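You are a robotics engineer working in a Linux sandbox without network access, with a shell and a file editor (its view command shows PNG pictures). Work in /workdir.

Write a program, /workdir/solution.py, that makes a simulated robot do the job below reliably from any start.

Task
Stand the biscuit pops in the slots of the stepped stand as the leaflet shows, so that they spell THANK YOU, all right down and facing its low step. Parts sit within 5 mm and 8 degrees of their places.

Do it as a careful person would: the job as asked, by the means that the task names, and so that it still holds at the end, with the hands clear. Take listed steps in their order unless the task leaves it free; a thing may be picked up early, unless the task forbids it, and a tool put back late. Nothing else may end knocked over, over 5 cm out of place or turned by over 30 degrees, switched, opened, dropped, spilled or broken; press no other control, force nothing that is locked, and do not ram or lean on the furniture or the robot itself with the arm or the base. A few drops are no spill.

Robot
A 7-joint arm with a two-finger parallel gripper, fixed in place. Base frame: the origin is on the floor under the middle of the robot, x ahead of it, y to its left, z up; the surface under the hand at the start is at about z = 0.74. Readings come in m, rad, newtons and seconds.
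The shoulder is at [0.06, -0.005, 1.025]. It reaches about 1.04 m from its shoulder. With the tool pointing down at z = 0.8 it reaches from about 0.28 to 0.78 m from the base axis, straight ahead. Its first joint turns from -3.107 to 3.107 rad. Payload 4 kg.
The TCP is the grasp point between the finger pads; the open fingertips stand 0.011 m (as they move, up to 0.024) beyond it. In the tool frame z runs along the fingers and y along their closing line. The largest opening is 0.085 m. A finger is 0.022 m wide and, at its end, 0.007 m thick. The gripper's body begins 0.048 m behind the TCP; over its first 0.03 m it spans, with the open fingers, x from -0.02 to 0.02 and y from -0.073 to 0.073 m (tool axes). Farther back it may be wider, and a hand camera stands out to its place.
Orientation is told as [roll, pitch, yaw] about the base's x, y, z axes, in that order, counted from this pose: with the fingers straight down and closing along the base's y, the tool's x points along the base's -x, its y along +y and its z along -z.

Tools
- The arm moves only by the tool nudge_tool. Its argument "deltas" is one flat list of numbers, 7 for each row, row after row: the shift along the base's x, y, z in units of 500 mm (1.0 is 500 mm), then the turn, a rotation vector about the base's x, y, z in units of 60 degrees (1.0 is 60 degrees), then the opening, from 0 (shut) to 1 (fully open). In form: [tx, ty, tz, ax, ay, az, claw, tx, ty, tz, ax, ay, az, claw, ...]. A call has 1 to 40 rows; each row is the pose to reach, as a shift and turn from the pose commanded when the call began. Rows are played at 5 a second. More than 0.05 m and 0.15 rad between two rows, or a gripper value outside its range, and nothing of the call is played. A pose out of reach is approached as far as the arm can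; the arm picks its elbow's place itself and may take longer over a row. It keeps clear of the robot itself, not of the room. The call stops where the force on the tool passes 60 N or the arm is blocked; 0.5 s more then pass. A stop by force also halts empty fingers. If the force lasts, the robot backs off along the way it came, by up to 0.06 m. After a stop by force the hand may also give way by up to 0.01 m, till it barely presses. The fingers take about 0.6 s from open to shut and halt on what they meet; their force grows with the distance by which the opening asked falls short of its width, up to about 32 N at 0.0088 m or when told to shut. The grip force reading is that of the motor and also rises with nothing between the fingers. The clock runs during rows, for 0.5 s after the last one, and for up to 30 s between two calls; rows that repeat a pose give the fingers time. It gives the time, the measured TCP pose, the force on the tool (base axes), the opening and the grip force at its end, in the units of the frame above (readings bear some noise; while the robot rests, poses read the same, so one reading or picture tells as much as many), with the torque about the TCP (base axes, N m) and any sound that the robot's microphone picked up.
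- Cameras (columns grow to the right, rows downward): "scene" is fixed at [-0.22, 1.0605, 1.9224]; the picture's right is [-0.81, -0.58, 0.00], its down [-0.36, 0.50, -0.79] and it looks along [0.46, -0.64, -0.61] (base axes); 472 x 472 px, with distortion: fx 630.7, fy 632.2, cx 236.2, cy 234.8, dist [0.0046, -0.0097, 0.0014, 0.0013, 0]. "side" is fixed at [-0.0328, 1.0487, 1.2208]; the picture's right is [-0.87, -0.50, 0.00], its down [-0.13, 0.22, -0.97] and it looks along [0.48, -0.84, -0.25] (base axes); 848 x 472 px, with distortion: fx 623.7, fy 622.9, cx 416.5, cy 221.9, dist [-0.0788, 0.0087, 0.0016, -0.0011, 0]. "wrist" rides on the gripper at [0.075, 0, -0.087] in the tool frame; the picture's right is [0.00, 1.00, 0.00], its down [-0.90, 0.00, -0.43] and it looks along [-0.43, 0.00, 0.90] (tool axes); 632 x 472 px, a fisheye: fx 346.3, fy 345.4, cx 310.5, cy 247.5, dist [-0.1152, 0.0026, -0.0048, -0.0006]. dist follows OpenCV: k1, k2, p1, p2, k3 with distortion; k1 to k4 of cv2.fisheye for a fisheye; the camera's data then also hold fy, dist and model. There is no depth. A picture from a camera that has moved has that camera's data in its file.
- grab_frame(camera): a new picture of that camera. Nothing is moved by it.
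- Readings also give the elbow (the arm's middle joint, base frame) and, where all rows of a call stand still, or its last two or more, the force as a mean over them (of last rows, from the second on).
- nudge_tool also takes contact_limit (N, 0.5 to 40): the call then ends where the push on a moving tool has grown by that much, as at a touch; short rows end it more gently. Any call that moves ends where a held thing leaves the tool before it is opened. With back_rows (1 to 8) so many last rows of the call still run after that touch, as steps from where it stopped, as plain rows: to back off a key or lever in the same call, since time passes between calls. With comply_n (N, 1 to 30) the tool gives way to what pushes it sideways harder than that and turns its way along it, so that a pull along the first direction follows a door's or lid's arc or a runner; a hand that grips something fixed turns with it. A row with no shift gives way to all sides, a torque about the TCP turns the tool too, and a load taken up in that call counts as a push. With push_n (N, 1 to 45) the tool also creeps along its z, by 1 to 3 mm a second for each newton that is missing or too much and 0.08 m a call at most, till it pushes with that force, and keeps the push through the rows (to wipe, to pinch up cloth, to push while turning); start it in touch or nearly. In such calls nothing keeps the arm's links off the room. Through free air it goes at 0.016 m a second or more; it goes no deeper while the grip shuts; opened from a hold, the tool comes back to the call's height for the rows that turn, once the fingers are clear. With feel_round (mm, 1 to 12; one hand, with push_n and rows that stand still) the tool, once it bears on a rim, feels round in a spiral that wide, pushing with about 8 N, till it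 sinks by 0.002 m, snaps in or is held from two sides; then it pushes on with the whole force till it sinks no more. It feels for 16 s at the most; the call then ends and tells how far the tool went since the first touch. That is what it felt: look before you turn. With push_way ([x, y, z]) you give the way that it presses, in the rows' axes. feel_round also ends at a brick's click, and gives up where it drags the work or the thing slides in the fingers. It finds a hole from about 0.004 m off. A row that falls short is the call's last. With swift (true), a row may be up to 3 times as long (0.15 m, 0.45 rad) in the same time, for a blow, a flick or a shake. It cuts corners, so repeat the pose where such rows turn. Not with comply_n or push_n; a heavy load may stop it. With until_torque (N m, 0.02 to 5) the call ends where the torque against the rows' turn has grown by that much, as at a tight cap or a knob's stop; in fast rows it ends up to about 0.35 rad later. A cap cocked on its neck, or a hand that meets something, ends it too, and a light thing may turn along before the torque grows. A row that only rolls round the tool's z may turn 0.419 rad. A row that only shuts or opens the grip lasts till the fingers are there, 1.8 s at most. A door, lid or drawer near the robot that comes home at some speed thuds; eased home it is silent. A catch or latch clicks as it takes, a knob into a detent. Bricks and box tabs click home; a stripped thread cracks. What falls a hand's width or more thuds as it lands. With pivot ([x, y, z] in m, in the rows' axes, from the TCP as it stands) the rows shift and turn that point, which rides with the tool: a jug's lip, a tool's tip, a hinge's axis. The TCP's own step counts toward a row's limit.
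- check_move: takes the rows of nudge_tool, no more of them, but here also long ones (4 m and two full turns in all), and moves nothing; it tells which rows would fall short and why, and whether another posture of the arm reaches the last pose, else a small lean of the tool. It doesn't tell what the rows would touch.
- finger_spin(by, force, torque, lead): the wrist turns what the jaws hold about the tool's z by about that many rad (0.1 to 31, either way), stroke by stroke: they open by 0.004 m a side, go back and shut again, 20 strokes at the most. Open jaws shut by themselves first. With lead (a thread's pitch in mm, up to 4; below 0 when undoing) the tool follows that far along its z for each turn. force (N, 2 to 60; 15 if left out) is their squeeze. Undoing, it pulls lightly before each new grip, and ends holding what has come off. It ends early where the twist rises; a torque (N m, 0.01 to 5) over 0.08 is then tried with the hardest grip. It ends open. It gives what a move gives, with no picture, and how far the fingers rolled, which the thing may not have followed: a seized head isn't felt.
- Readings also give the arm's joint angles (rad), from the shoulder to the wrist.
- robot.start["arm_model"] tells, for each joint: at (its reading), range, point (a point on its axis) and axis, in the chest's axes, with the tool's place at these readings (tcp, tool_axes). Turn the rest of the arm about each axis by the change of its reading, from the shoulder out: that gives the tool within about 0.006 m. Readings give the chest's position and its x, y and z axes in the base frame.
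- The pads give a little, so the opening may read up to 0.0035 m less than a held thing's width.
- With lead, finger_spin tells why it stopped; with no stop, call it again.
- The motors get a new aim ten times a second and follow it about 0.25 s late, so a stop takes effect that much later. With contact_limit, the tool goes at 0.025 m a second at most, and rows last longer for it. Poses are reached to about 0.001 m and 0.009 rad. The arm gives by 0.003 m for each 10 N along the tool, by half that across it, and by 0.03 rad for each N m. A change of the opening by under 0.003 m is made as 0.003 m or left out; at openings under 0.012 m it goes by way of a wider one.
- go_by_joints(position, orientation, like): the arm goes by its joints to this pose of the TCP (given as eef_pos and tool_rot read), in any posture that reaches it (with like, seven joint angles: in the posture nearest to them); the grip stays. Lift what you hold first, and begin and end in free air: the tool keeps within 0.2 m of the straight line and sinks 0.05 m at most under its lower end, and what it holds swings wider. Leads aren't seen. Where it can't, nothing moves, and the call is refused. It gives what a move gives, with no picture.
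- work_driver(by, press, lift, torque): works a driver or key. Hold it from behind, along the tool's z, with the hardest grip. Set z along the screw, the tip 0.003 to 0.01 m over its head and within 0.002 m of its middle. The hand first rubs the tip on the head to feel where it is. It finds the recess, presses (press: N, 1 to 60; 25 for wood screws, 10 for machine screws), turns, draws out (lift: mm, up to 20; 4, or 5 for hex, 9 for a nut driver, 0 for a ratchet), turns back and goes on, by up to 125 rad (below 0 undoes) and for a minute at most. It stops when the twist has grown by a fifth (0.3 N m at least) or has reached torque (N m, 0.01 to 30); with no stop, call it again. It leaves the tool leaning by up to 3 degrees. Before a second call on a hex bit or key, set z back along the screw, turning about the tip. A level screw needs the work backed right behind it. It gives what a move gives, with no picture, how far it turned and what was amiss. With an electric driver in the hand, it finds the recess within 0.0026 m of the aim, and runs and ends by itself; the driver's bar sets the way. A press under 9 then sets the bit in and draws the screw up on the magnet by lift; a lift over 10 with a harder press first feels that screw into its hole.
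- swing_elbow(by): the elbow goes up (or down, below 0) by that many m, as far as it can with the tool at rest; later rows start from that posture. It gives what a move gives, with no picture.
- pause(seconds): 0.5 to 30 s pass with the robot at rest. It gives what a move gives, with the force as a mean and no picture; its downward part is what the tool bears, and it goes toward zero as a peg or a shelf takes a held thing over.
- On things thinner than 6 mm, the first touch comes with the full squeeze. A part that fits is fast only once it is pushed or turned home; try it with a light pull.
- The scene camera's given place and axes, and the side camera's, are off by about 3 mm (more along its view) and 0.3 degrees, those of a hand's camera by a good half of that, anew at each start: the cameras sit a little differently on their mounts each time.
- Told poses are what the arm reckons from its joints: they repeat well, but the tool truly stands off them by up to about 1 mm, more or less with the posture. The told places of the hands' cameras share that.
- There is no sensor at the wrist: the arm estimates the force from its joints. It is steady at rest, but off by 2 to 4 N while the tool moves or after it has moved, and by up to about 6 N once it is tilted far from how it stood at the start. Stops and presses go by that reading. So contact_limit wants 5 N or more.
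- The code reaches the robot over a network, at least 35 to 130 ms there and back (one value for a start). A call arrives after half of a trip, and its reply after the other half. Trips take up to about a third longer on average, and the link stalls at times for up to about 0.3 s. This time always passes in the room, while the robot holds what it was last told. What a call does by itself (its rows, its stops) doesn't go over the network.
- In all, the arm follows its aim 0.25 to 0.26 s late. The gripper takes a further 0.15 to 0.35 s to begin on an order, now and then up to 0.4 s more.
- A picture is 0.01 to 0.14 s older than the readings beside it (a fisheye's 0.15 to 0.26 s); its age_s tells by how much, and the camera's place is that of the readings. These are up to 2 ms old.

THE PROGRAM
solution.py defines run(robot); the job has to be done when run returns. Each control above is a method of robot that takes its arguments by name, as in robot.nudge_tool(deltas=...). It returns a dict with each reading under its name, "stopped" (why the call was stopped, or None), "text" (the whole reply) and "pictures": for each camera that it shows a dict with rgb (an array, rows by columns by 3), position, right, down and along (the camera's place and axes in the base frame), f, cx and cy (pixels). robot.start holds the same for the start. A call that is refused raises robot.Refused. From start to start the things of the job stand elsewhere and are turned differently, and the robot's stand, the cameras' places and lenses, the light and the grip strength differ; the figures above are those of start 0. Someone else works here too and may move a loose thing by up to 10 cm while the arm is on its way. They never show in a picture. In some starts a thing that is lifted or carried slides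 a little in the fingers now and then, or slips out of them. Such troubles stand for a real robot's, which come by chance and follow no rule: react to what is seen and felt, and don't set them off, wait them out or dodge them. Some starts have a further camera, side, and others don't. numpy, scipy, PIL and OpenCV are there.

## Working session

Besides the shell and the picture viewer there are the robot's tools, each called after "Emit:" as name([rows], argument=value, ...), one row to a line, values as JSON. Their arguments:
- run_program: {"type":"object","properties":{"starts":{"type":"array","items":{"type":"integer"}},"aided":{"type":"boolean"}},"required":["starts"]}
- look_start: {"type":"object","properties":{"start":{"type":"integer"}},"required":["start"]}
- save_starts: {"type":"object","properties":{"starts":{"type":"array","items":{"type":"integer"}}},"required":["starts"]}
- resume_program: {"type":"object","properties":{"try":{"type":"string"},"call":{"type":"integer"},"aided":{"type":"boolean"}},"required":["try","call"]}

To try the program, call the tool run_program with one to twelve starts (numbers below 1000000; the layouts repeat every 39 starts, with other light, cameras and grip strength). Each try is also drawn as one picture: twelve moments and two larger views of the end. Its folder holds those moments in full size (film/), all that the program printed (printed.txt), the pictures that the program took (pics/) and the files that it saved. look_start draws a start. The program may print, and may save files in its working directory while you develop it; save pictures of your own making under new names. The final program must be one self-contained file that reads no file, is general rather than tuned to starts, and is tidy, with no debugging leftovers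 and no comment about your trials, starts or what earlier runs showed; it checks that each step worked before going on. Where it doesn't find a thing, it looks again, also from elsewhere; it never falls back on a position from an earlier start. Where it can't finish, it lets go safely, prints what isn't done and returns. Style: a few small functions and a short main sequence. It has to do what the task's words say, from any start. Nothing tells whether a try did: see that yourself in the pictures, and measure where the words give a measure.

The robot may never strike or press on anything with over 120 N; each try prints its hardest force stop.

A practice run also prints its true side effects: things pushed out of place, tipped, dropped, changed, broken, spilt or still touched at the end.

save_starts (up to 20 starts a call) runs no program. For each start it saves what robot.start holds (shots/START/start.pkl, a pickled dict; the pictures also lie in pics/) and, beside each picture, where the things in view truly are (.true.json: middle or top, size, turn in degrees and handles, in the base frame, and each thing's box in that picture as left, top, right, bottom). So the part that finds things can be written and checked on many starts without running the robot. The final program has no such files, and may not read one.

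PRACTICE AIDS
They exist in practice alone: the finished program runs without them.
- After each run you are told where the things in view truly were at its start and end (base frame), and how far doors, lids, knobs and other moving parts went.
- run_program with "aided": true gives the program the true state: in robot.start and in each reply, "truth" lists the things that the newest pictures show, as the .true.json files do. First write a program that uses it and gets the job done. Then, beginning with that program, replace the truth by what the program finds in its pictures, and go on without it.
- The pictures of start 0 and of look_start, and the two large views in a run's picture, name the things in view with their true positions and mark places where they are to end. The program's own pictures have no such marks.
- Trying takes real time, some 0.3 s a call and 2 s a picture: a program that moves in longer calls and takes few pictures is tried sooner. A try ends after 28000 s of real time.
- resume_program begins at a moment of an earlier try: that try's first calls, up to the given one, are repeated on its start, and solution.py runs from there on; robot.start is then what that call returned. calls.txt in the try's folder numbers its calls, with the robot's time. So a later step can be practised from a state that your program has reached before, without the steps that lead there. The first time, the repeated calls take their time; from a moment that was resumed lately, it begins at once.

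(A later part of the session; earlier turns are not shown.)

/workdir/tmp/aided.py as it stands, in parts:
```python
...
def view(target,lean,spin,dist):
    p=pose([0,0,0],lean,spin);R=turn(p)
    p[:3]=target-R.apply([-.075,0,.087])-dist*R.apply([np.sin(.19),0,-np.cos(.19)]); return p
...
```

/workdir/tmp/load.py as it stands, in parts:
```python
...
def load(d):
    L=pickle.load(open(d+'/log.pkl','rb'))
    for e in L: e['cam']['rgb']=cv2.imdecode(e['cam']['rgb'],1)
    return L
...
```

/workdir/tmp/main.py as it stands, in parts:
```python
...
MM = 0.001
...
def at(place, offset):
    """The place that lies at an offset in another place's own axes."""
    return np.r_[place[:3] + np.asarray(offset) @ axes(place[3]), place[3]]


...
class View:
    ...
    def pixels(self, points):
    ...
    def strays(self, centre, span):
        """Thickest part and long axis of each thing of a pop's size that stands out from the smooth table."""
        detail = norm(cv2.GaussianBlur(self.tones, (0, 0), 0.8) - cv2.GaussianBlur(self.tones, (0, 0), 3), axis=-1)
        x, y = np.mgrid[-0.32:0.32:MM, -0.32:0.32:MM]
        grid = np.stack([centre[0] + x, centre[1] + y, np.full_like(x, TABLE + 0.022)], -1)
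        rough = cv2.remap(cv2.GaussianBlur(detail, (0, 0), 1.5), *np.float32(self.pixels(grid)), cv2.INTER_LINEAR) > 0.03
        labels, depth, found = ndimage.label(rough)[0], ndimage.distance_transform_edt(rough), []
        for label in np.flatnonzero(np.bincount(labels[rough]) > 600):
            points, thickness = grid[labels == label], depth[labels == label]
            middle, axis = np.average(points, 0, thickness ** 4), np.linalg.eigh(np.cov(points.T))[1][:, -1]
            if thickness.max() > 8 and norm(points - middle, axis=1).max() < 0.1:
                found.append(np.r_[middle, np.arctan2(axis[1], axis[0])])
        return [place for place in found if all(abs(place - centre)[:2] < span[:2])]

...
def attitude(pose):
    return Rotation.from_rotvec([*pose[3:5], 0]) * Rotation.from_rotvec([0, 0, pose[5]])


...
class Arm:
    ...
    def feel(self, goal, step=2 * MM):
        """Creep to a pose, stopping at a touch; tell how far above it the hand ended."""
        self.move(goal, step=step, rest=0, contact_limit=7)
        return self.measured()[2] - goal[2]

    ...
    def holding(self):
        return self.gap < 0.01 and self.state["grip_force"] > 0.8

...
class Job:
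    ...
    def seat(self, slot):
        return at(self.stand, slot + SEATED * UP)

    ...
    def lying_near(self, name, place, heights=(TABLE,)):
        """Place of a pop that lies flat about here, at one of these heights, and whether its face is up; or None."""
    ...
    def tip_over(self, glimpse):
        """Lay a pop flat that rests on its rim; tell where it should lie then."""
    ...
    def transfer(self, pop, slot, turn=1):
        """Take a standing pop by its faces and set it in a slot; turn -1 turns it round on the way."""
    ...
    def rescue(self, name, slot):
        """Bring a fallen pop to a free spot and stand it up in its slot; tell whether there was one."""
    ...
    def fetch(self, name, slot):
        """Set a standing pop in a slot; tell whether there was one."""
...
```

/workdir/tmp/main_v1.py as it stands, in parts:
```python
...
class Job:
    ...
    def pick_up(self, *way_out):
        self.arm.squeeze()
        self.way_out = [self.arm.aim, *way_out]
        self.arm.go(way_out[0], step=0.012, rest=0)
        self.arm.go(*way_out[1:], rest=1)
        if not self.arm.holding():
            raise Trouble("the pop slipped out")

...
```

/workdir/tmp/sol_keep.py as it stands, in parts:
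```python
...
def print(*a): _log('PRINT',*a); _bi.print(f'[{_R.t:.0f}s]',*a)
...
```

```bash
cd /workdir && cat -n tmp/main.py | sed -n 380,760p; cat tmp/mk.sh; cat tmp/inj3.py
```

```text
   380	        for first in range(0, len(rows), 20):
   381	            part, undo = rows[first:first + 20], attitude(self.aim).inv()
   382	            deltas = [np.r_[(row - self.aim)[:3] / 0.5, (attitude(row) * undo).as_rotvec() / radians(60), self.gap / 0.085]
   383	                      for row in part]
   384	            self.state = self.robot.nudge_tool(deltas=np.ravel(deltas).tolist(), **options)
   385	            self.aim = part[-1]
   386	            if self.state["stopped"] or "out of reach" in self.state["text"]:
   387	                self.aim = self.measured()
   388	                return
   389	
   390	    def go(self, *way, **options):
   391	        """Move, and make sure that the hand got there."""
   392	        self.move(*way, **options)
   393	        miss = self.measured() - way[-1]
   394	        if self.state["stopped"] or norm(miss[:3]) > 4 * MM or norm(miss[3:]) > 0.05:
   395	            raise Trouble(self.state["stopped"] or "a pose is out of reach")
   396	
   397	    def feel(self, goal, step=2 * MM):
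   398	        """Creep to a pose, stopping at a touch; tell how far above it the hand ended."""
   399	        self.move(goal, step=step, rest=0, contact_limit=7)
   400	        return self.measured()[2] - goal[2]
   401	
   402	    def fingers(self, gap):
   403	        self.gap = gap
   404	        self.move(rest=3)
   405	
   406	    def holding(self):
   407	        return self.gap < 0.01 and self.state["grip_force"] > 0.8
   408	
   409	    def squeeze(self, gaps, enough):
   410	        """Close step by step, each from a wider opening, until the force is enough: more would break a pop."""
   411	        for gap in gaps:
   412	            self.fingers(0.014)
   413	            self.fingers(gap)
   414	            if self.state["grip_force"] > enough:
   415	                break
   416	        self.strength = max(self.strength, self.state["grip_force"])
   417	        if not self.holding():
   418	            raise Trouble("the fingers closed on nothing")
   419	
   420	    def look(self):
   421	        return View(self.robot.grab_frame(camera="wrist")["pictures"]["wrist"], self.mount)
   422	
   423	
   424	# ---------------------------------------------------------------- the work
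   425	
   426	class Job:
   427	    def __init__(self, robot):
   428	        self.arm = Arm(robot)
   429	        self.stand = np.array([0.62, 0, 0, 0])  # the middle of the reach, where the search begins
   430	        self.pops = []  # name and place of the pops that were seen in the blocks; a taken one has no name
   431	        self.way_out = []  # the poses by which the pop in the hand was taken
   432	        self.loose = False  # whether a pop has been taken and not yet been seen to stand again
   433	        self.backward = False  # whether it was stood up in its slot with its back to the front
   434	
   435	    def in_lane(self, pose):
   436	        """The nearest pose in the free lane before the stand."""
   437	        inside = max(0, offset_from(self.stand, pose)[0] + LANE)
   438	        return np.r_[pose[:2] - inside * axes(self.stand[3])[0, :2], max(pose[2], CRUISE), pose[3:]]
   439	
   440	    def route(self, goal):
   441	        """The way to a pose: straight if it is a short level hop, else by the lane."""
   442	        if all(abs(goal - self.arm.aim) < (0.13, 0.13, 0.02, 0.5, 0.5, 0.5)):
   443	            return [goal]
   444	        start, end = (raised(p, max(0, 0.88 - p[2])) for p in (self.arm.aim, goal))
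   445	        return [start, self.in_lane(start), self.in_lane(end), end, goal]
   446	
   447	    def look_from(self, pose):
   448	        self.arm.go(*self.route(pose))
   449	        return self.arm.look()
   450	
   451	    def seat(self, slot):
   452	        return at(self.stand, slot + SEATED * UP)
   453	
   454	    def find_stand(self):
   455	        side = np.sign(pi - self.arm.aim[5])
   456	        for x, y in ((0.40, 0), (0.36, 0.15), (0.36, -0.15), (0.46, 0)):
   457	            self.arm.go(np.array([x, y, 1.08, 0, -0.3, pi - side * pi / 2]))
   458	            stand, score = self.arm.look().stand(np.array([0.62, y, 0, 0]))
   459	            if score > 0.35:
   460	                self.stand = stand
   461	                return
   462	        raise Trouble("the stand is not in sight")
   463	
   464	    def prepare(self):
   465	        self.arm.unwind()
   466	        self.find_stand()
   467	        views = [self.look_from(face_grip(at(self.stand, (-LANE, 0, 0.925)), side)) for side in (1, -1)]
   468	        self.stand, self.arm.mount = calibrate(views, self.stand)
   469	        for centre in self.survey_places()[:2]:
   470	            self.survey(centre)
   471	
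   472	    def survey_places(self):
   473	        return [np.array([x, self.stand[1] + y * side, BLOCK_TOP + SEATED, 0])
   474	                for x, y in ((0.62, 0.29), (0.53, 0.38), (0.7, 0.38)) for side in (-1, 1)]
   475	
   476	    def survey(self, centre):
   477	        """Replace what is known of the pops round a place by what a new picture shows."""
   478	        found = self.look_from(before(centre, inward(centre), 0.18, 0.13)).pops(centre, (0.12, 0.16))
   479	        self.pops = [(name if abs(pop[1] - centre[1]) > 0.25 else None, pop) for name, pop in self.pops] + squared(
   480	            [(name, pop) for name, pop in found if any(abs(offset_from(self.stand, pop)[:2]) > (0.075, 0.14))])
   481	
   482	    def find_standing(self, name):
   483	        """Go before a pop of this name in a block and give its place, or None if there is none."""
   484	        for centre in [None, *self.survey_places()]:
   485	            if centre is not None:
   486	                self.survey(centre)
   487	            for known in [pop for seen, pop in self.pops if seen == name]:
   488	                pop = self.look_from(before(known, inward(known))).standing(name, known, (6 * MM, 6 * MM))
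   489	                if pop is not None and abs(pop[3] - known[3]) < radians(8):
   490	                    return np.r_[pop[:3], known[3]]
   491	        return None
   492	
   493	    def looks_down(self, place):
   494	        """Two views of a place from above, one after the other: the hand's shadow may spoil one."""
   495	        x, side = max(place[0], SPOT[0]), inward(place)
   496	        for shift in (0, 0.09 * np.sign(0.5 - x)):
   497	            yield self.look_from(before(np.array([x + shift, place[1] + 0.03 * side, 0.93, 0]), side, 0, 0))
   498	
   499	    def lying_near(self, name, place, heights=(TABLE,)):
   500	        """Place of a pop that lies flat about here, at one of these heights, and whether its face is up; or None."""
   501	        best, found = 0.5, None
   502	        for view in self.looks_down(place):
   503	            score, *pop = view.lying(name, [np.r_[place[:2], z, 0] for z in heights], (0.04, 0.04, pi))
   504	            if score > best:
   505	                best, found = score, pop
   506	            if best > 0.65:
   507	                break
   508	        return found
   509	
   510	    def lying_there(self, name, place):
   511	        found = self.lying_near(name, place)
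   512	        if not found:
   513	            raise Trouble("the pop is not where it was laid")
   514	        return found
   515	
   516	    def touch_down(self, goal, early):
   517	        """Lower the hand towards a pose; give the pose in which it touched, which may be so much too early."""
   518	        self.arm.go(*self.route(raised(goal, 0.116)))
   519	        height = self.arm.feel(raised(goal, 0.018), step=5 * MM) + 0.018
   520	        if height < early + 0.021:
   521	            height = self.arm.feel(goal, step=1.5 * MM)
   522	        if height > early:
   523	            raise Trouble("something is in the fingers' way")
   524	        return raised(goal, height)
   525	
   526	    def brush(self, place, way):
   527	        """Set the fingertips down at a place, or lightly on the biscuit there, and draw them a way along."""
   528	        self.arm.gap = 0.012
   529	        start = raised(self.touch_down(pose(place[:3] + 0.024 * UP, UP, homeward_spin(place)), 0.012), -2 * MM)
   530	        end = start + np.r_[way, 0, 0, 0]
   531	        self.arm.go(start, end, raised(end, 0.03), step=8 * MM)
   532	
   533	    def tip_over(self, glimpse):
   534	        """Lay a pop flat that rests on its rim; tell where it should lie then."""
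   535	        pop = next((pop for view in self.looks_down(glimpse) for pop in view.strays(glimpse, (0.03, 0.03))), None)
   536	        if pop is None:
   537	            return glimpse
   538	        way = 0.03 * np.sign(offset_from(pop, SPOT)[1]) * axes(pop[3])[1]
   539	        self.brush(pop + np.r_[7 * MM * UP - way, 0], way)
   540	        return pop[:3] + way
   541	
   542	    def pull_clear(self, name, pop):
   543	        """Draw a lying pop out if it is too near the stand or a block for the hand; give its place."""
   544	        things = [self.seat(slot) for _, slot in SLOTS] + [place for _, place in self.pops]
   545	        near = [thing[0] for thing in things if norm((thing - at(pop, (-0.041, 0, 0)))[:2]) < 0.08]
   546	        if not near or pop[0] > min(near):
   547	            return pop
   548	        way = np.array([-0.07, 0, 0])
   549	        self.brush(np.r_[pop[:3] + 3 * MM * UP, self.stand[3]], way)
   550	        return self.lying_there(name, pop[:3] + 0.7 * way)[0]
   551	
   552	    def has_room(self, place):
   553	        """Whether the hand can go there and stay clear of the robot and of the table's ends."""
   554	        return norm(place[:2]) > 0.28 and abs(place[1] - self.stand[1]) < 0.5
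   555	
   556	    def find_lying(self, name):
   557	        """Place of a fallen pop of this name and whether its face is up, or None."""
   558	        for left in (0, -0.13, -0.26, -0.39, 0.13, 0.26, 0.39):
   559	            centre, span = np.array([0.47, self.stand[1] + left, TABLE, 0]), (0.24, 0.14, pi)
   560	            view = self.look_from(before(centre, inward(centre), 0, 0.25))
   561	            score, glimpse, _ = view.lying(name, [centre], span)
   562	            found = score > 0.5 and self.has_room(glimpse) and self.lying_near(name, glimpse, (TABLE, BLOCK_TOP))
   563	            for stray in filter(self.has_room, view.strays(centre, span)):
   564	                if not found and all(norm(stray[:2] - pop[:2]) > 0.07 for _, pop in self.pops):
   565	                    found = self.lying_near(name, self.tip_over(stray))
   566	            if found:
   567	                return found
   568	        return None
   569	
   570	    def find_slot(self, slot, side, tilt=0.0):
   571	        """From the lane, see that a slot is where it was last seen; else find the stand anew."""
   572	        for attempt in range(6):
   573	            view = self.look_from(self.in_lane(face_grip(self.seat(slot), side, tilt)))
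   574	            stand, score = view.slots(self.stand, 6 * MM)
   575	            shift = (view.rim(at(stand, slot), 2 * MM)[0] - at(self.stand, slot))[:3]
   576	            self.stand = self.stand + np.r_[shift, 0]
   577	            if score > 0.13 and norm(shift) < 1.5 * MM:
   578	                return self.seat(slot)
   579	            if attempt % 3 == 0:
   580	                self.find_stand()
   581	        raise Trouble("the slot is not in sight")
   582	
   583	    def choose_grip(self, pop, slot, turn):
   584	        """Side and tilt that keep the carry within reach and the camera off the top row."""
   585	        top_row = [self.seat(top)[:3] for _, top in SLOTS[:3]]
   586	
   587	        def cost(choice):
   588	            side, tilt = choice
   589	            grip, put = face_grip(pop, side * turn, tilt), face_grip(self.seat(slot), side, tilt)
   590	            camera = grip[:3] + attitude(grip).apply([-0.075, 0, 0.087])
   591	            crowding = max(0, 0.075 - norm(top_row - camera, axis=1).min())
   592	            strain = max(map(overreach, [*self.lift_path(grip, pop), raised(put, 0.04)]))
   593	            return tilt + 100 * (strain + crowding) + 0.1 * (side != inward(pop))
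   594	
   595	        return min(((side, tilt) for side in (1, -1) for tilt in radians(range(0, 27, 2))), key=cost)
   596	
   597	    @staticmethod
   598	    def lift_path(grip, pop):
   599	        free = raised(grip, 0.035)
   600	        return [free, np.r_[grip[:2] - 0.03 * axes(pop[3])[0, :2], max(free[2], CRUISE), grip[3:]]]
   601	
   602	    def pick_up(self, gaps, enough, *way_out):
   603	        """Grip and lift; a stick that binds in its hole lifts the block too, which the arm feels."""
   604	        self.way_out, self.loose = [self.arm.aim, *way_out], True
   605	        self.arm.squeeze(gaps, enough)
   606	        weight = -self.arm.state["force"][2]
   607	        self.arm.go(way_out[0], step=0.012, rest=3)
   608	        if -self.arm.state["force"][2] > weight + 4.5:
   609	            self.put_down(*self.way_out[:2])
   610	            raise Trouble("the stick binds in its hole")
   611	        self.arm.go(way_out[-1], rest=1)
   612	        if not self.arm.holding():
   613	            raise Trouble("the pop slipped out")
   614	
   615	    def put_down(self, grip, *way_out):
   616	        self.arm.move(*self.route(way_out[-1]), *way_out[::-1])
   617	        self.loose = self.arm.feel(grip) > 3 * MM or not self.arm.holding()
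   618	        self.arm.fingers(0.022)
   619	        self.arm.move(way_out[0])
   620	
   621	    def insert(self, slot, side, tilt):
   622	        """Steer the held stick into its slot by sight and touch, and let go once it is felt to be down."""
   623	        for left in (0, 4 * MM, -4 * MM):
   624	            seat = self.find_slot(slot, side, tilt)
   625	            ready = at(seat, (-0.015, 0, 0.04))
   626	            self.arm.go(face_grip(ready, side, tilt))
   627	            if not self.arm.holding():
   628	                raise Trouble("the pop slipped out")
   629	            due = at(ready, (1.5 * MM, 0, -STICK))
   630	            tip, score = self.arm.look().fit(TIP, due, (4 * MM, 0, 0), (0.5 * MM, 1, 1))
   631	            back = offset_from(ready, tip if score > 0.3 else due)[0]
   632	            goal = face_grip(at(seat, (-back, left, MM)), side, tilt)
   633	            self.arm.go(raised(goal, 0.039), rest=1)
   634	            if self.arm.feel(goal) < 0.014:
   635	                self.arm.fingers(0.018)
   636	                self.arm.go(raised(goal, 0.035), before(seat, side))
   637	                return
   638	            self.arm.go(raised(goal, 0.039), step=0.012, rest=0)
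   639	        raise Trouble("the stick does not go into its slot")
   640	
   641	    def transfer(self, pop, slot, turn=1):
   642	        """Take a standing pop by its faces and set it in a slot; turn -1 turns it round on the way."""
   643	        side, tilt = self.choose_grip(pop, slot, turn)
   644	        self.arm.gap = 0.022
   645	        self.arm.go(*self.route(raised(face_grip(pop, side * turn, tilt), 0.035)))
   646	        for back in (0, -4 * MM, 4 * MM):
   647	            grip = face_grip(at(pop, (back, 0, 0)), side * turn, tilt)
   648	            if back:
   649	                self.arm.go(raised(self.arm.aim, 0.015), raised(grip, 0.03))
   650	            if self.arm.feel(grip, step=5 * MM) < 3 * MM:
   651	                break
   652	        else:
   653	            raise Trouble("something is in the fingers' way")
   654	        self.pops = [(name if norm(other[:3] - pop[:3]) > 0.02 else None, other) for name, other in self.pops]
   655	        self.pick_up(BY_FACES, 9, *self.lift_path(grip, pop))
   656	        self.insert(slot, side, tilt)
   657	
   658	    def take_lying(self, pop, slant, spin):
   659	        """Take a lying pop by its stick, with the fingertips just over what it lies on."""
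   660	        grip = stick_grip(np.r_[pop[:2], TABLE], axes(pop[3])[0], UP, slant, spin)
   661	        self.arm.gap = 0.022
   662	        touch = self.touch_down(raised(grip, -6 * MM), pop[2] - TABLE + 0.023)
   663	        self.arm.go(raised(touch, 1.2 * MM))
   664	        self.pick_up(BY_STICK, 3.2 if self.arm.strength < STICK_BEARS else 1.8, raised(touch, 0.03))
   665	
   666	    def rescue(self, name, slot):
   667	        """Bring a fallen pop to a free spot and stand it up in its slot; tell whether there was one."""
   668	        found = self.find_lying(name)
   669	        if not found:
   670	            return False
   671	        pop, side = self.pull_clear(name, found[0]), 1 if offset_from(self.seat(slot), SHOULDER)[1] > 0 else -1
   672	        spot, spin = np.r_[SPOT, pi - side * pi / 2], homeward_spin(pop)
   673	        self.take_lying(pop, 0, spin)
   674	        grip = stick_grip(spot, axes(spot[3])[0], UP, 0, (spot[3] + spin - pop[3]) % (2 * pi))
   675	        self.put_down(raised(grip, MM), raised(grip, 0.03))
   676	        self.loose = True
   677	        seat = self.find_slot(slot, side)
   678	        pop, face_up = self.lying_there(name, spot)
   679	        self.take_lying(pop, SLANT, pop[3] % (2 * pi))
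   680	        base = at(seat, (2.5 * MM if face_up else 6.5 * MM, 0, 6 * MM))
   681	        goal = stick_grip(base, UP, -axes(seat[3])[0], SLANT, seat[3] + pi - side * pi)
   682	        self.arm.go(*self.route(raised(goal, 0.028)))
   683	        if self.arm.feel(goal) > 6 * MM:
   684	            raise Trouble("the stick does not go into its slot")
   685	        self.arm.fingers(0.022)
   686	        self.arm.go(goal + np.r_[0.07 * attitude(goal).apply(UP), 0, 0, 0])
   687	        self.loose, self.backward = face_up, not face_up
   688	        self.withdraw()
   689	        return face_up or self.fetch(name, slot)
   690	
   691	    def fetch(self, name, slot):
   692	        """Set a standing pop in a slot; tell whether there was one."""
   693	        if self.backward:
   694	            self.transfer(at(self.seat(slot), (3 * MM, 0, 0)), slot, turn=-1)
   695	            return True
   696	        pop = self.find_standing(name)
   697	        if pop is not None:
   698	            self.transfer(pop, slot)
   699	        return pop is not None
   700	
   701	    def is_set(self, name, slot):
   702	        """Whether the pop stands right down in its slot, seen from here or else from close by."""
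   703	        seat = self.seat(slot)
   704	        return self.arm.look().shows(name, seat) or any(
   705	            self.look_from(before(seat, side)).shows(name, seat) for side in (1, -1))
   706	
   707	    def withdraw(self):
   708	        """Put back what the hand still holds, and go home."""
   709	        held = self.arm.holding()
   710	        self.arm.fingers(self.arm.gap if held else 0.022)
   711	        self.arm.move(raised(self.arm.aim, 0.035))
   712	        if held:
   713	            self.put_down(*self.way_out)
   714	        self.arm.move(*self.route(HOME))
   715	        self.arm.unwind()
   716	
   717	    def fill(self, name, slot):
   718	        """Bring a pop into a slot, trying again until it is seen to stand there."""
   719	        self.loose = self.backward = False
   720	        for attempt in range(5):
   721	            try:
   722	                if attempt and self.is_set(name, slot):
   723	                    return
   724	                ways = (self.rescue, self.fetch) if self.loose else (self.fetch, self.rescue)
   725	                if not any(way(name, slot) for way in ways):
   726	                    print(f"{name}: no such pop is in sight")
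   727	                    return
   728	            except Trouble as trouble:
   729	                print(f"{name}: {trouble}")
   730	                self.withdraw()
   731	
   732	
   733	def run(robot):
   734	    job = Job(robot)
   735	    try:
   736	        job.prepare()
   737	        for name, slot in SLOTS:
   738	            job.fill(name, slot)
   739	        view = job.look_from(before(job.seat(SLOTS[5][1]), 1, 0.2, 0.12))
   740	        missing = [name for name, slot in SLOTS if not (view.shows(name, job.seat(slot)) or job.is_set(name, slot))]
   741	        print("Not in place: " + ", ".join(missing) if missing else "All pops stand in their slots.")
   742	    except Trouble as trouble:
   743	        print(f"The job is not done: {trouble}")
   744	    job.withdraw()
#!/bin/bash
# mk.sh [seed ndrop [near far]]
cd /workdir
if [ -z "$1" ]; then cat tmp/main.py tmp/dev.py > solution.py
else cat tmp/main.py tmp/dev.py tmp/inj.py > solution.py; sed -i "s/^SEED,NDROP=0,4/SEED,NDROP=$1,$2/" solution.py
[ -n "$3" ] && echo "_Inj.far=($3,$4)" >> solution.py; fi
python3 -c "import ast;ast.parse(open('solution.py').read())"

_fill=Job.fill
def _fill2(j,name,slot):
    k=[i for i,(n,s) in enumerate(SLOTS) if s is slot][0]
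    g=np.random.default_rng(k+int(abs(sum(_R.start['joint angles']))*1e4))
    if k in (1,4,9):
        d=np.r_[g.uniform(-0.06,0.02),g.uniform(-0.08,0.08),0,g.uniform(-0.2,0.2)]; j.stand=j.stand+d; print('stand memory off by',d)
    if k in (2,6,10):
        d=np.r_[g.uniform(-0.06,0.02),g.uniform(-0.08,0.08),0,g.uniform(-0.2,0.2)]; j.pops=[(n,p+d) for n,p in j.pops]; print('pops memory off by',d)
    _log('=== FILL',k,name); _fill(j,name,slot)
Job.fill=_fill2
```

```bash
cd /workdir && ls; ls shots | head -50 | tr '\n' ' '; python3 - <<'E'
import json,glob,collections
for s in sorted(glob.glob('shots/*'),key=lambda p:int(p.split('/')[1])):
    names=collections.Counter()
    seen={}
    for f in glob.glob(s+'/pics/*.true.json'):
        d=json.load(open(f))
        things=d if isinstance(d,list) else d.get('things',d)
        for t in things:
            seen[t['name'] if isinstance(t,dict) else t]=1
    print(s,len(seen),sorted(seen) if s.endswith('/0') or s.endswith('/5') else '')
E
```

```text
pics
runs
shots
solution.py
start0
tmp
0 1 10 11 12 13 14 15 16 17 18 19 2 20 21 22 23 24 25 26 27 28 29 3 30 31 32 33 34 35 36 37 38 39 4 5 6 7 8 9 shots/0 13 ['flower biscuit pop', 'heart biscuit pop', 'letter a biscuit pop', 'letter h biscuit pop', 'letter k biscuit pop', 'letter n biscuit pop', 'letter o biscuit pop', 'letter t biscuit pop', 'letter u biscuit pop', 'letter y biscuit pop', 'stepped stand', 'teddy biscuit pop', 'waiting block']
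shots/1 13 
shots/2 13 
shots/3 13 
shots/4 13 
shots/5 13 ['flower biscuit pop', 'heart biscuit pop', 'letter a biscuit pop', 'letter h biscuit pop', 'letter k biscuit pop', 'letter n biscuit pop', 'letter o biscuit pop', 'letter t biscuit pop', 'letter u biscuit pop', 'letter y biscuit pop', 'stepped stand', 'teddy biscuit pop', 'waiting block']
shots/6 12 
shots/7 13 
shots/8 13 
shots/9 13 
shots/10 13 
shots/11 13 
shots/12 14 
shots/13 13 
shots/14 14 
shots/15 13 
shots/16 13 
shots/17 13 
shots/18 14 
shots/19 12 
shots/20 13 
shots/21 13 
shots/22 13 
shots/23 13 
shots/24 12 
shots/25 12 
shots/26 14 
shots/27 13 
shots/28 13 
shots/29 13 
shots/30 13 
shots/31 13 
shots/32 13 
shots/33 14 
shots/34 12 
shots/35 13 
shots/36 13 
shots/37 13 
shots/38 13 
shots/39 13 
```

```bash
cd /workdir && cat tmp/dev.py; cat tmp/inj.py; cat tmp/inj2.py; cat tmp/fin.py; ls runs 2>/dev/null | tail -8
```

```text
# ======== practice wrapper ========
import pickle as _pk, builtins as _bi, time as _tm, sys as _sys
_f=open('out.txt','w')
def _log(*a): _bi.print(*a,file=_f,flush=True)
def print(*a): _log('PRINT',*a); _bi.print(f'[{_R.t:.0f}s]',*a)
np.set_printoptions(precision=4,suppress=True,linewidth=200)
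class _Rob:
    def __init__(s,r): s.r=r; s.start=r.start; s.Refused=r.Refused; s.log=[]; s.t=0; s.n=0; s.truth=r.start.get('truth',[]); s.state=r.start; s.hook=None
    def call(s,name,**k):
        if s.hook: k=s.hook(name,k) or k
        o=getattr(s.r,name)(**k); s.n+=1
        if 'time' in o: s.t=o['time']; s.state=o
        if o.get('truth'): s.truth=o['truth']
        return o
    def nudge_tool(s,**k):
        o=s.call('nudge_tool',**k)
        _log(f'  #{s.n} t{o["time"]}',_sys._getframe(2).f_code.co_name,len(k['deltas'])//7,'p',o['eef_pos'],'F',o['force'],'T',o['wrist_torque'],'o',o['opening'],o['grip_force'],'j',np.round(o['joint angles'],2).tolist(),o['stopped'] or '', 'THUD' if 'thud' in o['text'] else '')
        return o
    def go_by_joints(s,**k):
        try: o=s.call('go_by_joints',**k)
        except s.Refused as e: _log('REFUSED',e); raise
        _log(f'  #{s.n} t{o["time"]} joints',o['eef_pos'],o['stopped']); return o
    def grab_frame(s,**k):
        o=s.call('grab_frame',**k); c=dict(o['pictures']['wrist']); c['rgb']=cv2.imencode('.png',c['rgb'])[1]
        fr=_sys._getframe(2); tag=fr.f_code.co_name+' '+fr.f_back.f_code.co_name
        s.log.append(dict(tag=tag,n=s.n,cam=c,truth=o.get('truth'),mount=_J.arm.mount.copy(),stand=_J.stand.copy(),state={a:b for a,b in s.state.items() if a not in('truth','pictures','arm_model')}))
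        _log(f'  #{s.n} PIC {len(s.log)-1}',tag); return o
def _near(p,kind='biscuit'):
    T=[t for t in _R.truth if kind in t['name']]
    return min(T,key=lambda t:norm(np.array(t['centre'])-p[:3])) if T else None
def _wrap(cls,name,post):
    f=getattr(cls,name)
    def g(*a,**k):
        r=f(*a,**k); post(r,*a,**k); return r
    setattr(cls,name,g)
def _fit(r,v,model,place,span,step):
    if model is TIP:
        t=_near(r[0]+[0,0,.048,0]); 
        _log('TIP',round(float(r[1]),2),(offset_from(place,r[0])*1e3).round(1),'slide',t and round((place[2]-t['foot_top_z'][0])*1e3,1),t and t['tilt'],t and (offset_from(place,np.array(t['centre']))*1e3).round(1))
    elif model is STAND:
        t=_near(r[0],'stand'); _log('STAND',round(float(r[1]),2),r[0],t and (t['centre'],t['yaw']+90))
    elif model is RIMS: _log('RIMS',round(float(r[1]),2),(offset_from(place,r[0])*1e3).round(1),round(np.degrees(r[0][3]-place[3]),1))
    elif model is RIM and _sys._getframe(3).f_code.co_name=='find_slot': _log('RIM',round(float(r[1]),2),(offset_from(place,r[0])*1e3).round(1))
    elif span[2]>3: _log('LYING',round(float(r[1]),2),r[0])
def _pops(r,v,c,span):
    out=[]
    for n,p in r:
        t=_near(p-[0,0,.026,0]); s=float(v.scores(FACES[n],p[None])[0])
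        out.append(f'{n}:{s:.2f}'+(f"({t['name'].replace(' biscuit pop','').replace('letter ','')},{(offset_from(p,np.array(t['centre']))[:2]*1e3).round(1)},{np.degrees(p[3])-t['yaw']-90:.0f},tilt{t['tilt']})" if t else f'{(offset_from(c,p)[:2]*1e3).round(1)}'))
    _log('POPS',span,*out)
_wrap(View,'fit',_fit); _wrap(View,'pops',_pops)
_wrap(Arm,'feel',lambda r,a,g,**k:_log('FEEL',_sys._getframe(2).f_code.co_name,round(r*1e3,1)))
_wrap(Job,'choose_grip',lambda r,*a:_log('GRIP',r[0],np.degrees(r[1]).round()))
def _fs(r,j,name):
    if r is not None:
        t=_near(r-[0,0,.026,0]); _log('TARGET',name,t and (t['name'],(offset_from(r,np.array(t['centre']))[:2]*1e3).round(1),round(np.degrees(r[3])-t['yaw']-90,1)))
_wrap(Job,'find_standing',_fs)
def _mk(r,j,robot):
    global _J; _J=j
_wrap(Job,'__init__',_mk)
_run=run
def _dev(robot): _run(robot)
def run(robot):
    global _R; _R=_Rob(robot)
    try: _dev(_R)
    finally: _pk.dump(_R.log,open('log.pkl','wb'))

# ---- injected drops ----
class _Inj: left=None; rng=None; which=(); tried=set(); far=(0.05,0.55)
_nt=_Rob.nudge_tool
def _nudge(s,**k):
    D=np.array(k['deltas']).reshape(-1,7)
    if _Inj.left is not None and _J.arm.holding() and 'contact_limit' not in k:
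        cum=np.cumsum(norm(np.diff(np.r_[np.zeros((1,3)),D[:,:3]*.5],axis=0),axis=1))
        if cum[-1]>_Inj.left:
            i=int(np.argmax(cum>_Inj.left)); _Inj.left=None
            D=np.r_[D,D[-1:],D[-1:],D[-1:]][:i+3]; g=D[0,6]; D[i:,6]=0.25
            D=np.r_[D,D[-1:],D[-1:],D[-1:],D[-1:],D[-1:]]; D[-4:,6]=g
            o=dict(_nt(s,deltas=D.ravel().tolist())); o['stopped']='INJECTED DROP at '+str(np.round(o['eef_pos'],2)); return o
        _Inj.left-=cum[-1]
    return _nt(s,**k)
_Rob.nudge_tool=_nudge
_fill=Job.fill
def _fill2(j,name,slot):
    k=[i for i,(n,s) in enumerate(SLOTS) if s is slot][0]
    _Inj.left=_Inj.rng.uniform(*_Inj.far) if k in _Inj.which else None
    _log('=== FILL',k,name,_Inj.left); _fill(j,name,slot)
Job.fill=_fill2
def _fl(r,j,name):
    T=[(t['name'][:8],t['centre'],t['yaw'],t['tilt']) for t in _R.truth if 'biscuit' in t['name'] and t['tilt']>8]
    _log('FOUND',name,r,T); print('found',name,r and (np.round(r[0][:2],3).tolist(),round(np.degrees(r[0][3])),r[1]),T if not r else '')
_wrap(Job,'find_lying',_fl)
def _dev(robot):
    _Inj.rng=np.random.default_rng(int(abs(sum(robot.start['joint angles']))*1e4)+SEED)
    _Inj.which=set(_Inj.rng.choice(13,NDROP,replace=False).tolist())
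    _run(robot)
SEED,NDROP=0,4

# ---- pops left on their rims ----
class _Edge: rng=None; todo=False; which=()
_ins=Job.insert
def _ins2(j,slot,side,tilt):
    if not _Edge.todo: return _ins(j,slot,side,tilt)
    _Edge.todo=False; g=_Edge.rng
    p=np.array([g.uniform(0.40,0.45),g.uniform(-0.3,0.3),0,g.uniform(-0.7,0.7)]); a=radians(40)*g.choice([-1,1])
    if p[1]*a*side<0 and abs(p[1])>0.12: a=-a
    p[2]=TABLE+STICK*np.cos(a)+0.006
    goal=face_grip(p,side,a)
    j.arm.go(*j.route(raised(goal,0.08)),goal); j.arm.fingers(0.016); j.arm.fingers(0.03); j.arm.go(raised(goal,0.08))
    raise Trouble('INJECTED RELEASE')
Job.insert=_ins2
_fill=Job.fill
def _fill2(j,name,slot):
    k=[i for i,(n,s) in enumerate(SLOTS) if s is slot][0]
    _Edge.todo=k in _Edge.which
    _log('=== FILL',k,name); _fill(j,name,slot)
Job.fill=_fill2
def _fl(r,j,name):
    T=[(t['name'][:8],t['centre'],t['yaw'],t['tilt']) for t in _R.truth if 'biscuit' in t['name'] and t['tilt']>8]
    _log('FOUND',name,r,T); print('found',name,r and (np.round(r[0][:2],3).tolist(),round(np.degrees(r[0][3])),r[1]),T if not r else '')
_wrap(Job,'find_lying',_fl)
_to=Job.tip_over
def _to2(j,g):
    T=lambda:[(t['centre'],t['yaw'],t['tilt']) for t in _R.truth if 'biscuit' in t['name'] and t['tilt']>8]
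    print('tip over',g.round(3),T()); return _to(j,g)
Job.tip_over=_to2
def _dev(robot):
    _Edge.rng=np.random.default_rng(int(abs(sum(robot.start['joint angles']))*1e4))
    _Edge.which=set(_Edge.rng.choice(13,4,replace=False).tolist())
    _run(robot)
from ev import *
def final(r):
    L=load(r); last={}; T=None
    e=L[-1]
    for e in L[::-1]:
        if sum('pop' in t['name'] and 'leaflet' not in t['name'] for t in e['truth'])>=13: break
    for t in e['truth']:
        if 'stand' in t['name']: T=np.r_[t['centre'][:2],0,radians(t['yaw']+90)]
    T[3]=e['stand'][3]
    out=[]
    for n,s in SLOTS:
        p=at(T,s); c=[t for t in e['truth'] if 'biscuit' in t['name'] and nm(t)==n]
        if not c: continue
        t=min(c,key=lambda t:norm(np.array(t['centre'])-p[:3]))
        o=offset_from(p,np.array(t['centre']))*1e3
        out.append((n,*o.round(1),t['tilt']))
    return out
if __name__=='__main__':
  for r in sys.argv[1:]:
    print(r[-12:],' '.join(f'{n}({a:.0f},{b:.0f},{t}°)' for n,a,b,c,t in final(r)))
033_start20
033_start21
034_start21
035_start20
035_start21
035_start22
036_start23
036_start24
```

```bash
cd /workdir && python3 - <<'E'
import json,glob,collections
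for s in sorted(glob.glob('shots/*'),key=lambda p:int(p.split('/')[1])):
    best=collections.Counter()
    for f in glob.glob(s+'/pics/*.true.json'):
        d=json.load(open(f))
        things=d if isinstance(d,list) else d.get('things',d)
        c=collections.Counter(t['name'] for t in things)
        best|=c
    n=sum(v for k,v in best.items() if 'biscuit' in k)
    print(s.split('/')[1],n,{k:v for k,v in best.items() if 'biscuit' not in k and 'stand' not in k}, {k[:8]:v for k,v in best.items() if 'biscuit' in k and v>1})
E
```

```text
0 13 {'waiting block': 1} {'teddy bi': 2, 'heart bi': 2}
1 13 {'drying block': 1} {'teddy bi': 2, 'heart bi': 2}
2 13 {'drying block': 1} {'teddy bi': 2, 'heart bi': 2}
3 13 {'drying block': 1} {'teddy bi': 2, 'heart bi': 2}
4 13 {'waiting block': 1} {'teddy bi': 2, 'heart bi': 2}
5 13 {'waiting block': 1} {'teddy bi': 2, 'heart bi': 2}
6 13 {} {'teddy bi': 2, 'heart bi': 2}
7 13 {'drying block': 1} {'teddy bi': 2, 'heart bi': 2}
8 13 {'waiting block': 1} {'teddy bi': 2, 'heart bi': 2}
9 13 {'drying block': 1} {'teddy bi': 2, 'heart bi': 2}
10 13 {'drying block': 1} {'teddy bi': 2, 'heart bi': 2}
11 13 {'waiting block': 1} {'teddy bi': 2, 'heart bi': 2}
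12 13 {'waiting block': 1, 'pop display leaflet': 1} {'teddy bi': 2, 'heart bi': 2}
13 13 {'drying block': 1} {'teddy bi': 2, 'heart bi': 2}
14 13 {'drying block': 1, 'pop display leaflet': 1} {'teddy bi': 2, 'heart bi': 2}
15 13 {'drying block': 1} {'teddy bi': 2, 'heart bi': 2}
16 13 {'drying block': 1} {'teddy bi': 2, 'heart bi': 2}
17 13 {'waiting block': 1} {'teddy bi': 2, 'heart bi': 2}
18 13 {'pop display leaflet': 1, 'waiting block': 1} {'teddy bi': 2, 'heart bi': 2}
19 13 {} {'teddy bi': 2, 'heart bi': 2}
20 13 {'drying block': 1} {'teddy bi': 2, 'heart bi': 2}
21 13 {'waiting block': 1} {'teddy bi': 2, 'heart bi': 2}
22 13 {'drying block': 1} {'teddy bi': 2, 'heart bi': 2}
23 13 {'waiting block': 1} {'teddy bi': 2, 'heart bi': 2}
24 13 {} {'teddy bi': 2, 'heart bi': 2}
25 13 {} {'teddy bi': 2, 'heart bi': 2}
26 13 {'waiting block': 1, 'pop display leaflet': 1} {'teddy bi': 2, 'heart bi': 2}
27 13 {'waiting block': 1} {'teddy bi': 2, 'heart bi': 2}
28 13 {'waiting block': 1} {'teddy bi': 2, 'heart bi': 2}
29 13 {'waiting block': 1} {'teddy bi': 2, 'heart bi': 2}
30 13 {'waiting block': 1} {'teddy bi': 2, 'heart bi': 2}
31 13 {'waiting block': 1} {'teddy bi': 2, 'heart bi': 2}
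32 13 {'drying block': 1} {'teddy bi': 2, 'heart bi': 2}
33 13 {'waiting block': 1, 'drying block': 1} {'teddy bi': 2, 'heart bi': 2}
34 13 {} {'teddy bi': 2, 'heart bi': 2}
35 13 {'waiting block': 1} {'teddy bi': 2, 'heart bi': 2}
36 13 {'drying block': 1} {'teddy bi': 2, 'heart bi': 2}
37 13 {'drying block': 1} {'teddy bi': 2, 'heart bi': 2}
38 13 {'waiting block': 1} {'teddy bi': 2, 'heart bi': 2}
39 13 {'drying block': 1} {'teddy bi': 2, 'heart bi': 2}
```

```bash
cd /workdir && cp tmp/main.py tmp/main_v4.py && python3 - <<'E'
s=open('tmp/main.py').read()
def rep(a,b):
    global s
    assert s.count(a)==1,(s.count(a),a)
    s=s.replace(a,b)
rep('''        self.loose = False  # whether a pop has been taken and not yet been seen to stand again
        self.backward = False  # whether it was stood up in its slot with its back to the front
''','''        self.backward = False  # whether a fallen pop was stood up in its slot with its back to the front
''')
rep('''        self.way_out, self.loose = [self.arm.aim, *way_out], True
''','''        self.way_out = [self.arm.aim, *way_out]
''')
rep('''        self.loose = self.arm.feel(grip) > 3 * MM or not self.arm.holding()
''','''        self.arm.feel(grip)
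''')
rep('''        self.loose = True
''','')
rep('''        self.loose, self.backward = face_up, not face_up
''','''        self.backward = not face_up
''')
rep('''        self.loose = self.backward = False
''','''        self.backward = False
''')
rep('''                ways = (self.rescue, self.fetch) if self.loose else (self.fetch, self.rescue)
                if not any(way(name, slot) for way in ways):
''','''                if not (self.fetch(name, slot) or self.rescue(name, slot)):
''')
rep('''        """Place of a fallen pop of this name and whether its face is up, or None."""
''','''        """Place of a fallen pop of this name and whether its face is up, or None."""
        strays = []
''')
rep('''            for stray in filter(self.has_room, view.strays(centre, span)):
                if not found and all(norm(stray[:2] - pop[:2]) > 0.07 for _, pop in self.pops):
                    found = self.lying_near(name, self.tip_over(stray))
            if found:
                return found
        return None
''','''            if found:
                return found
            strays += filter(self.has_room, view.strays(centre, span))
        for stray in strays:
            clear = all(norm((stray - at(pop, (0.03, 0, 0)))[:2]) > 0.1 for _, pop in self.pops)
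            found = clear and self.lying_near(name, self.tip_over(stray))
            if found:
                return found
        return None
''')
rep('''        rough = cv2.remap(cv2.GaussianBlur(detail, (0, 0), 1.5), *np.float32(self.pixels(grid)), cv2.INTER_LINEAR) > 0.03
''','''        u, v = np.float32(self.pixels(grid))
        rough = cv2.remap(cv2.GaussianBlur(detail, (0, 0), 1.5), u, v, cv2.INTER_LINEAR) > 0.03
''')
rep('''            part, undo = rows[first:first + 20], attitude(self.aim).inv()
            deltas = [np.r_[(row - self.aim)[:3] / 0.5, (attitude(row) * undo).as_rotvec() / radians(60), self.gap / 0.085]
''','''            part, undo, claw = rows[first:first + 20], attitude(self.aim).inv(), self.gap / 0.085
            deltas = [np.r_[(row - self.aim)[:3] / 0.5, (attitude(row) * undo).as_rotvec() / radians(60), claw]
''')
open('tmp/main.py','w').write(s)
E
grep -n "loose" tmp/main.py; awk 'length>120' tmp/main.py; grep -n "backward" tmp/main.py
```

```text
433:        self.backward = False  # whether a fallen pop was stood up in its slot with its back to the front
690:        self.backward = not face_up
696:        if self.backward:
722:        self.backward = False
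```

```bash
cd /workdir && python3 - <<'E'
s=open('tmp/main.py').read()
def rep(a,b):
    global s
    assert s.count(a)==1,(s.count(a),a)
    s=s.replace(a,b)
rep('''        return face_up or self.fetch(name, slot)

    def fetch(self, name, slot):
        """Set a standing pop in a slot; tell whether there was one."""
        if self.backward:
            self.transfer(at(self.seat(slot), (3 * MM, 0, 0)), slot, turn=-1)
            return True
        pop''','''        return face_up or self.turn_round(slot)

    def turn_round(self, slot):
        """Turn a pop that was stood up with its back to the front; tell whether there was one."""
        if not self.backward:
            return False
        self.transfer(at(self.seat(slot), (3 * MM, 0, 0)), slot, turn=-1)
        self.backward = False
        return True

    def fetch(self, name, slot):
        """Set a standing pop in a slot; tell whether there was one."""
        pop''')
rep('''                if not (self.fetch(name, slot) or self.rescue(name, slot)):
''','''                if not (self.fetch(name, slot) or self.rescue(name, slot) or self.turn_round(slot)):
''')
open('tmp/main.py','w').write(s)
E
sed -n 715,755p tmp/main.py; cp tmp/main.py tmp/main_v5.py; tmp/mk.sh 7 2
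```

```text
    def withdraw(self):
        """Put back what the hand still holds, and go home."""
        held = self.arm.holding()
        self.arm.fingers(self.arm.gap if held else 0.022)
        self.arm.move(raised(self.arm.aim, 0.035))
        if held:
            self.put_down(*self.way_out)
        self.arm.move(*self.route(HOME))
        self.arm.unwind()

    def fill(self, name, slot):
        """Bring a pop into a slot, trying again until it is seen to stand there."""
        self.backward = False
        for attempt in range(5):
            try:
                if attempt and self.is_set(name, slot):
                    return
                if not (self.fetch(name, slot) or self.rescue(name, slot) or self.turn_round(slot)):
                    print(f"{name}: no such pop is in sight")
                    return
            except Trouble as trouble:
                print(f"{name}: {trouble}")
                self.withdraw()


def run(robot):
    job = Job(robot)
    try:
        job.prepare()
        for name, slot in SLOTS:
            job.fill(name, slot)
        view = job.look_from(before(job.seat(SLOTS[5][1]), 1, 0.2, 0.12))
        missing = [name for name, slot in SLOTS if not (view.shows(name, job.seat(slot)) or job.is_set(name, slot))]
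        print("Not in place: " + ", ".join(missing) if missing else "All pops stand in their slots.")
    except Trouble as trouble:
        print(f"The job is not done: {trouble}")
    job.withdraw()
```

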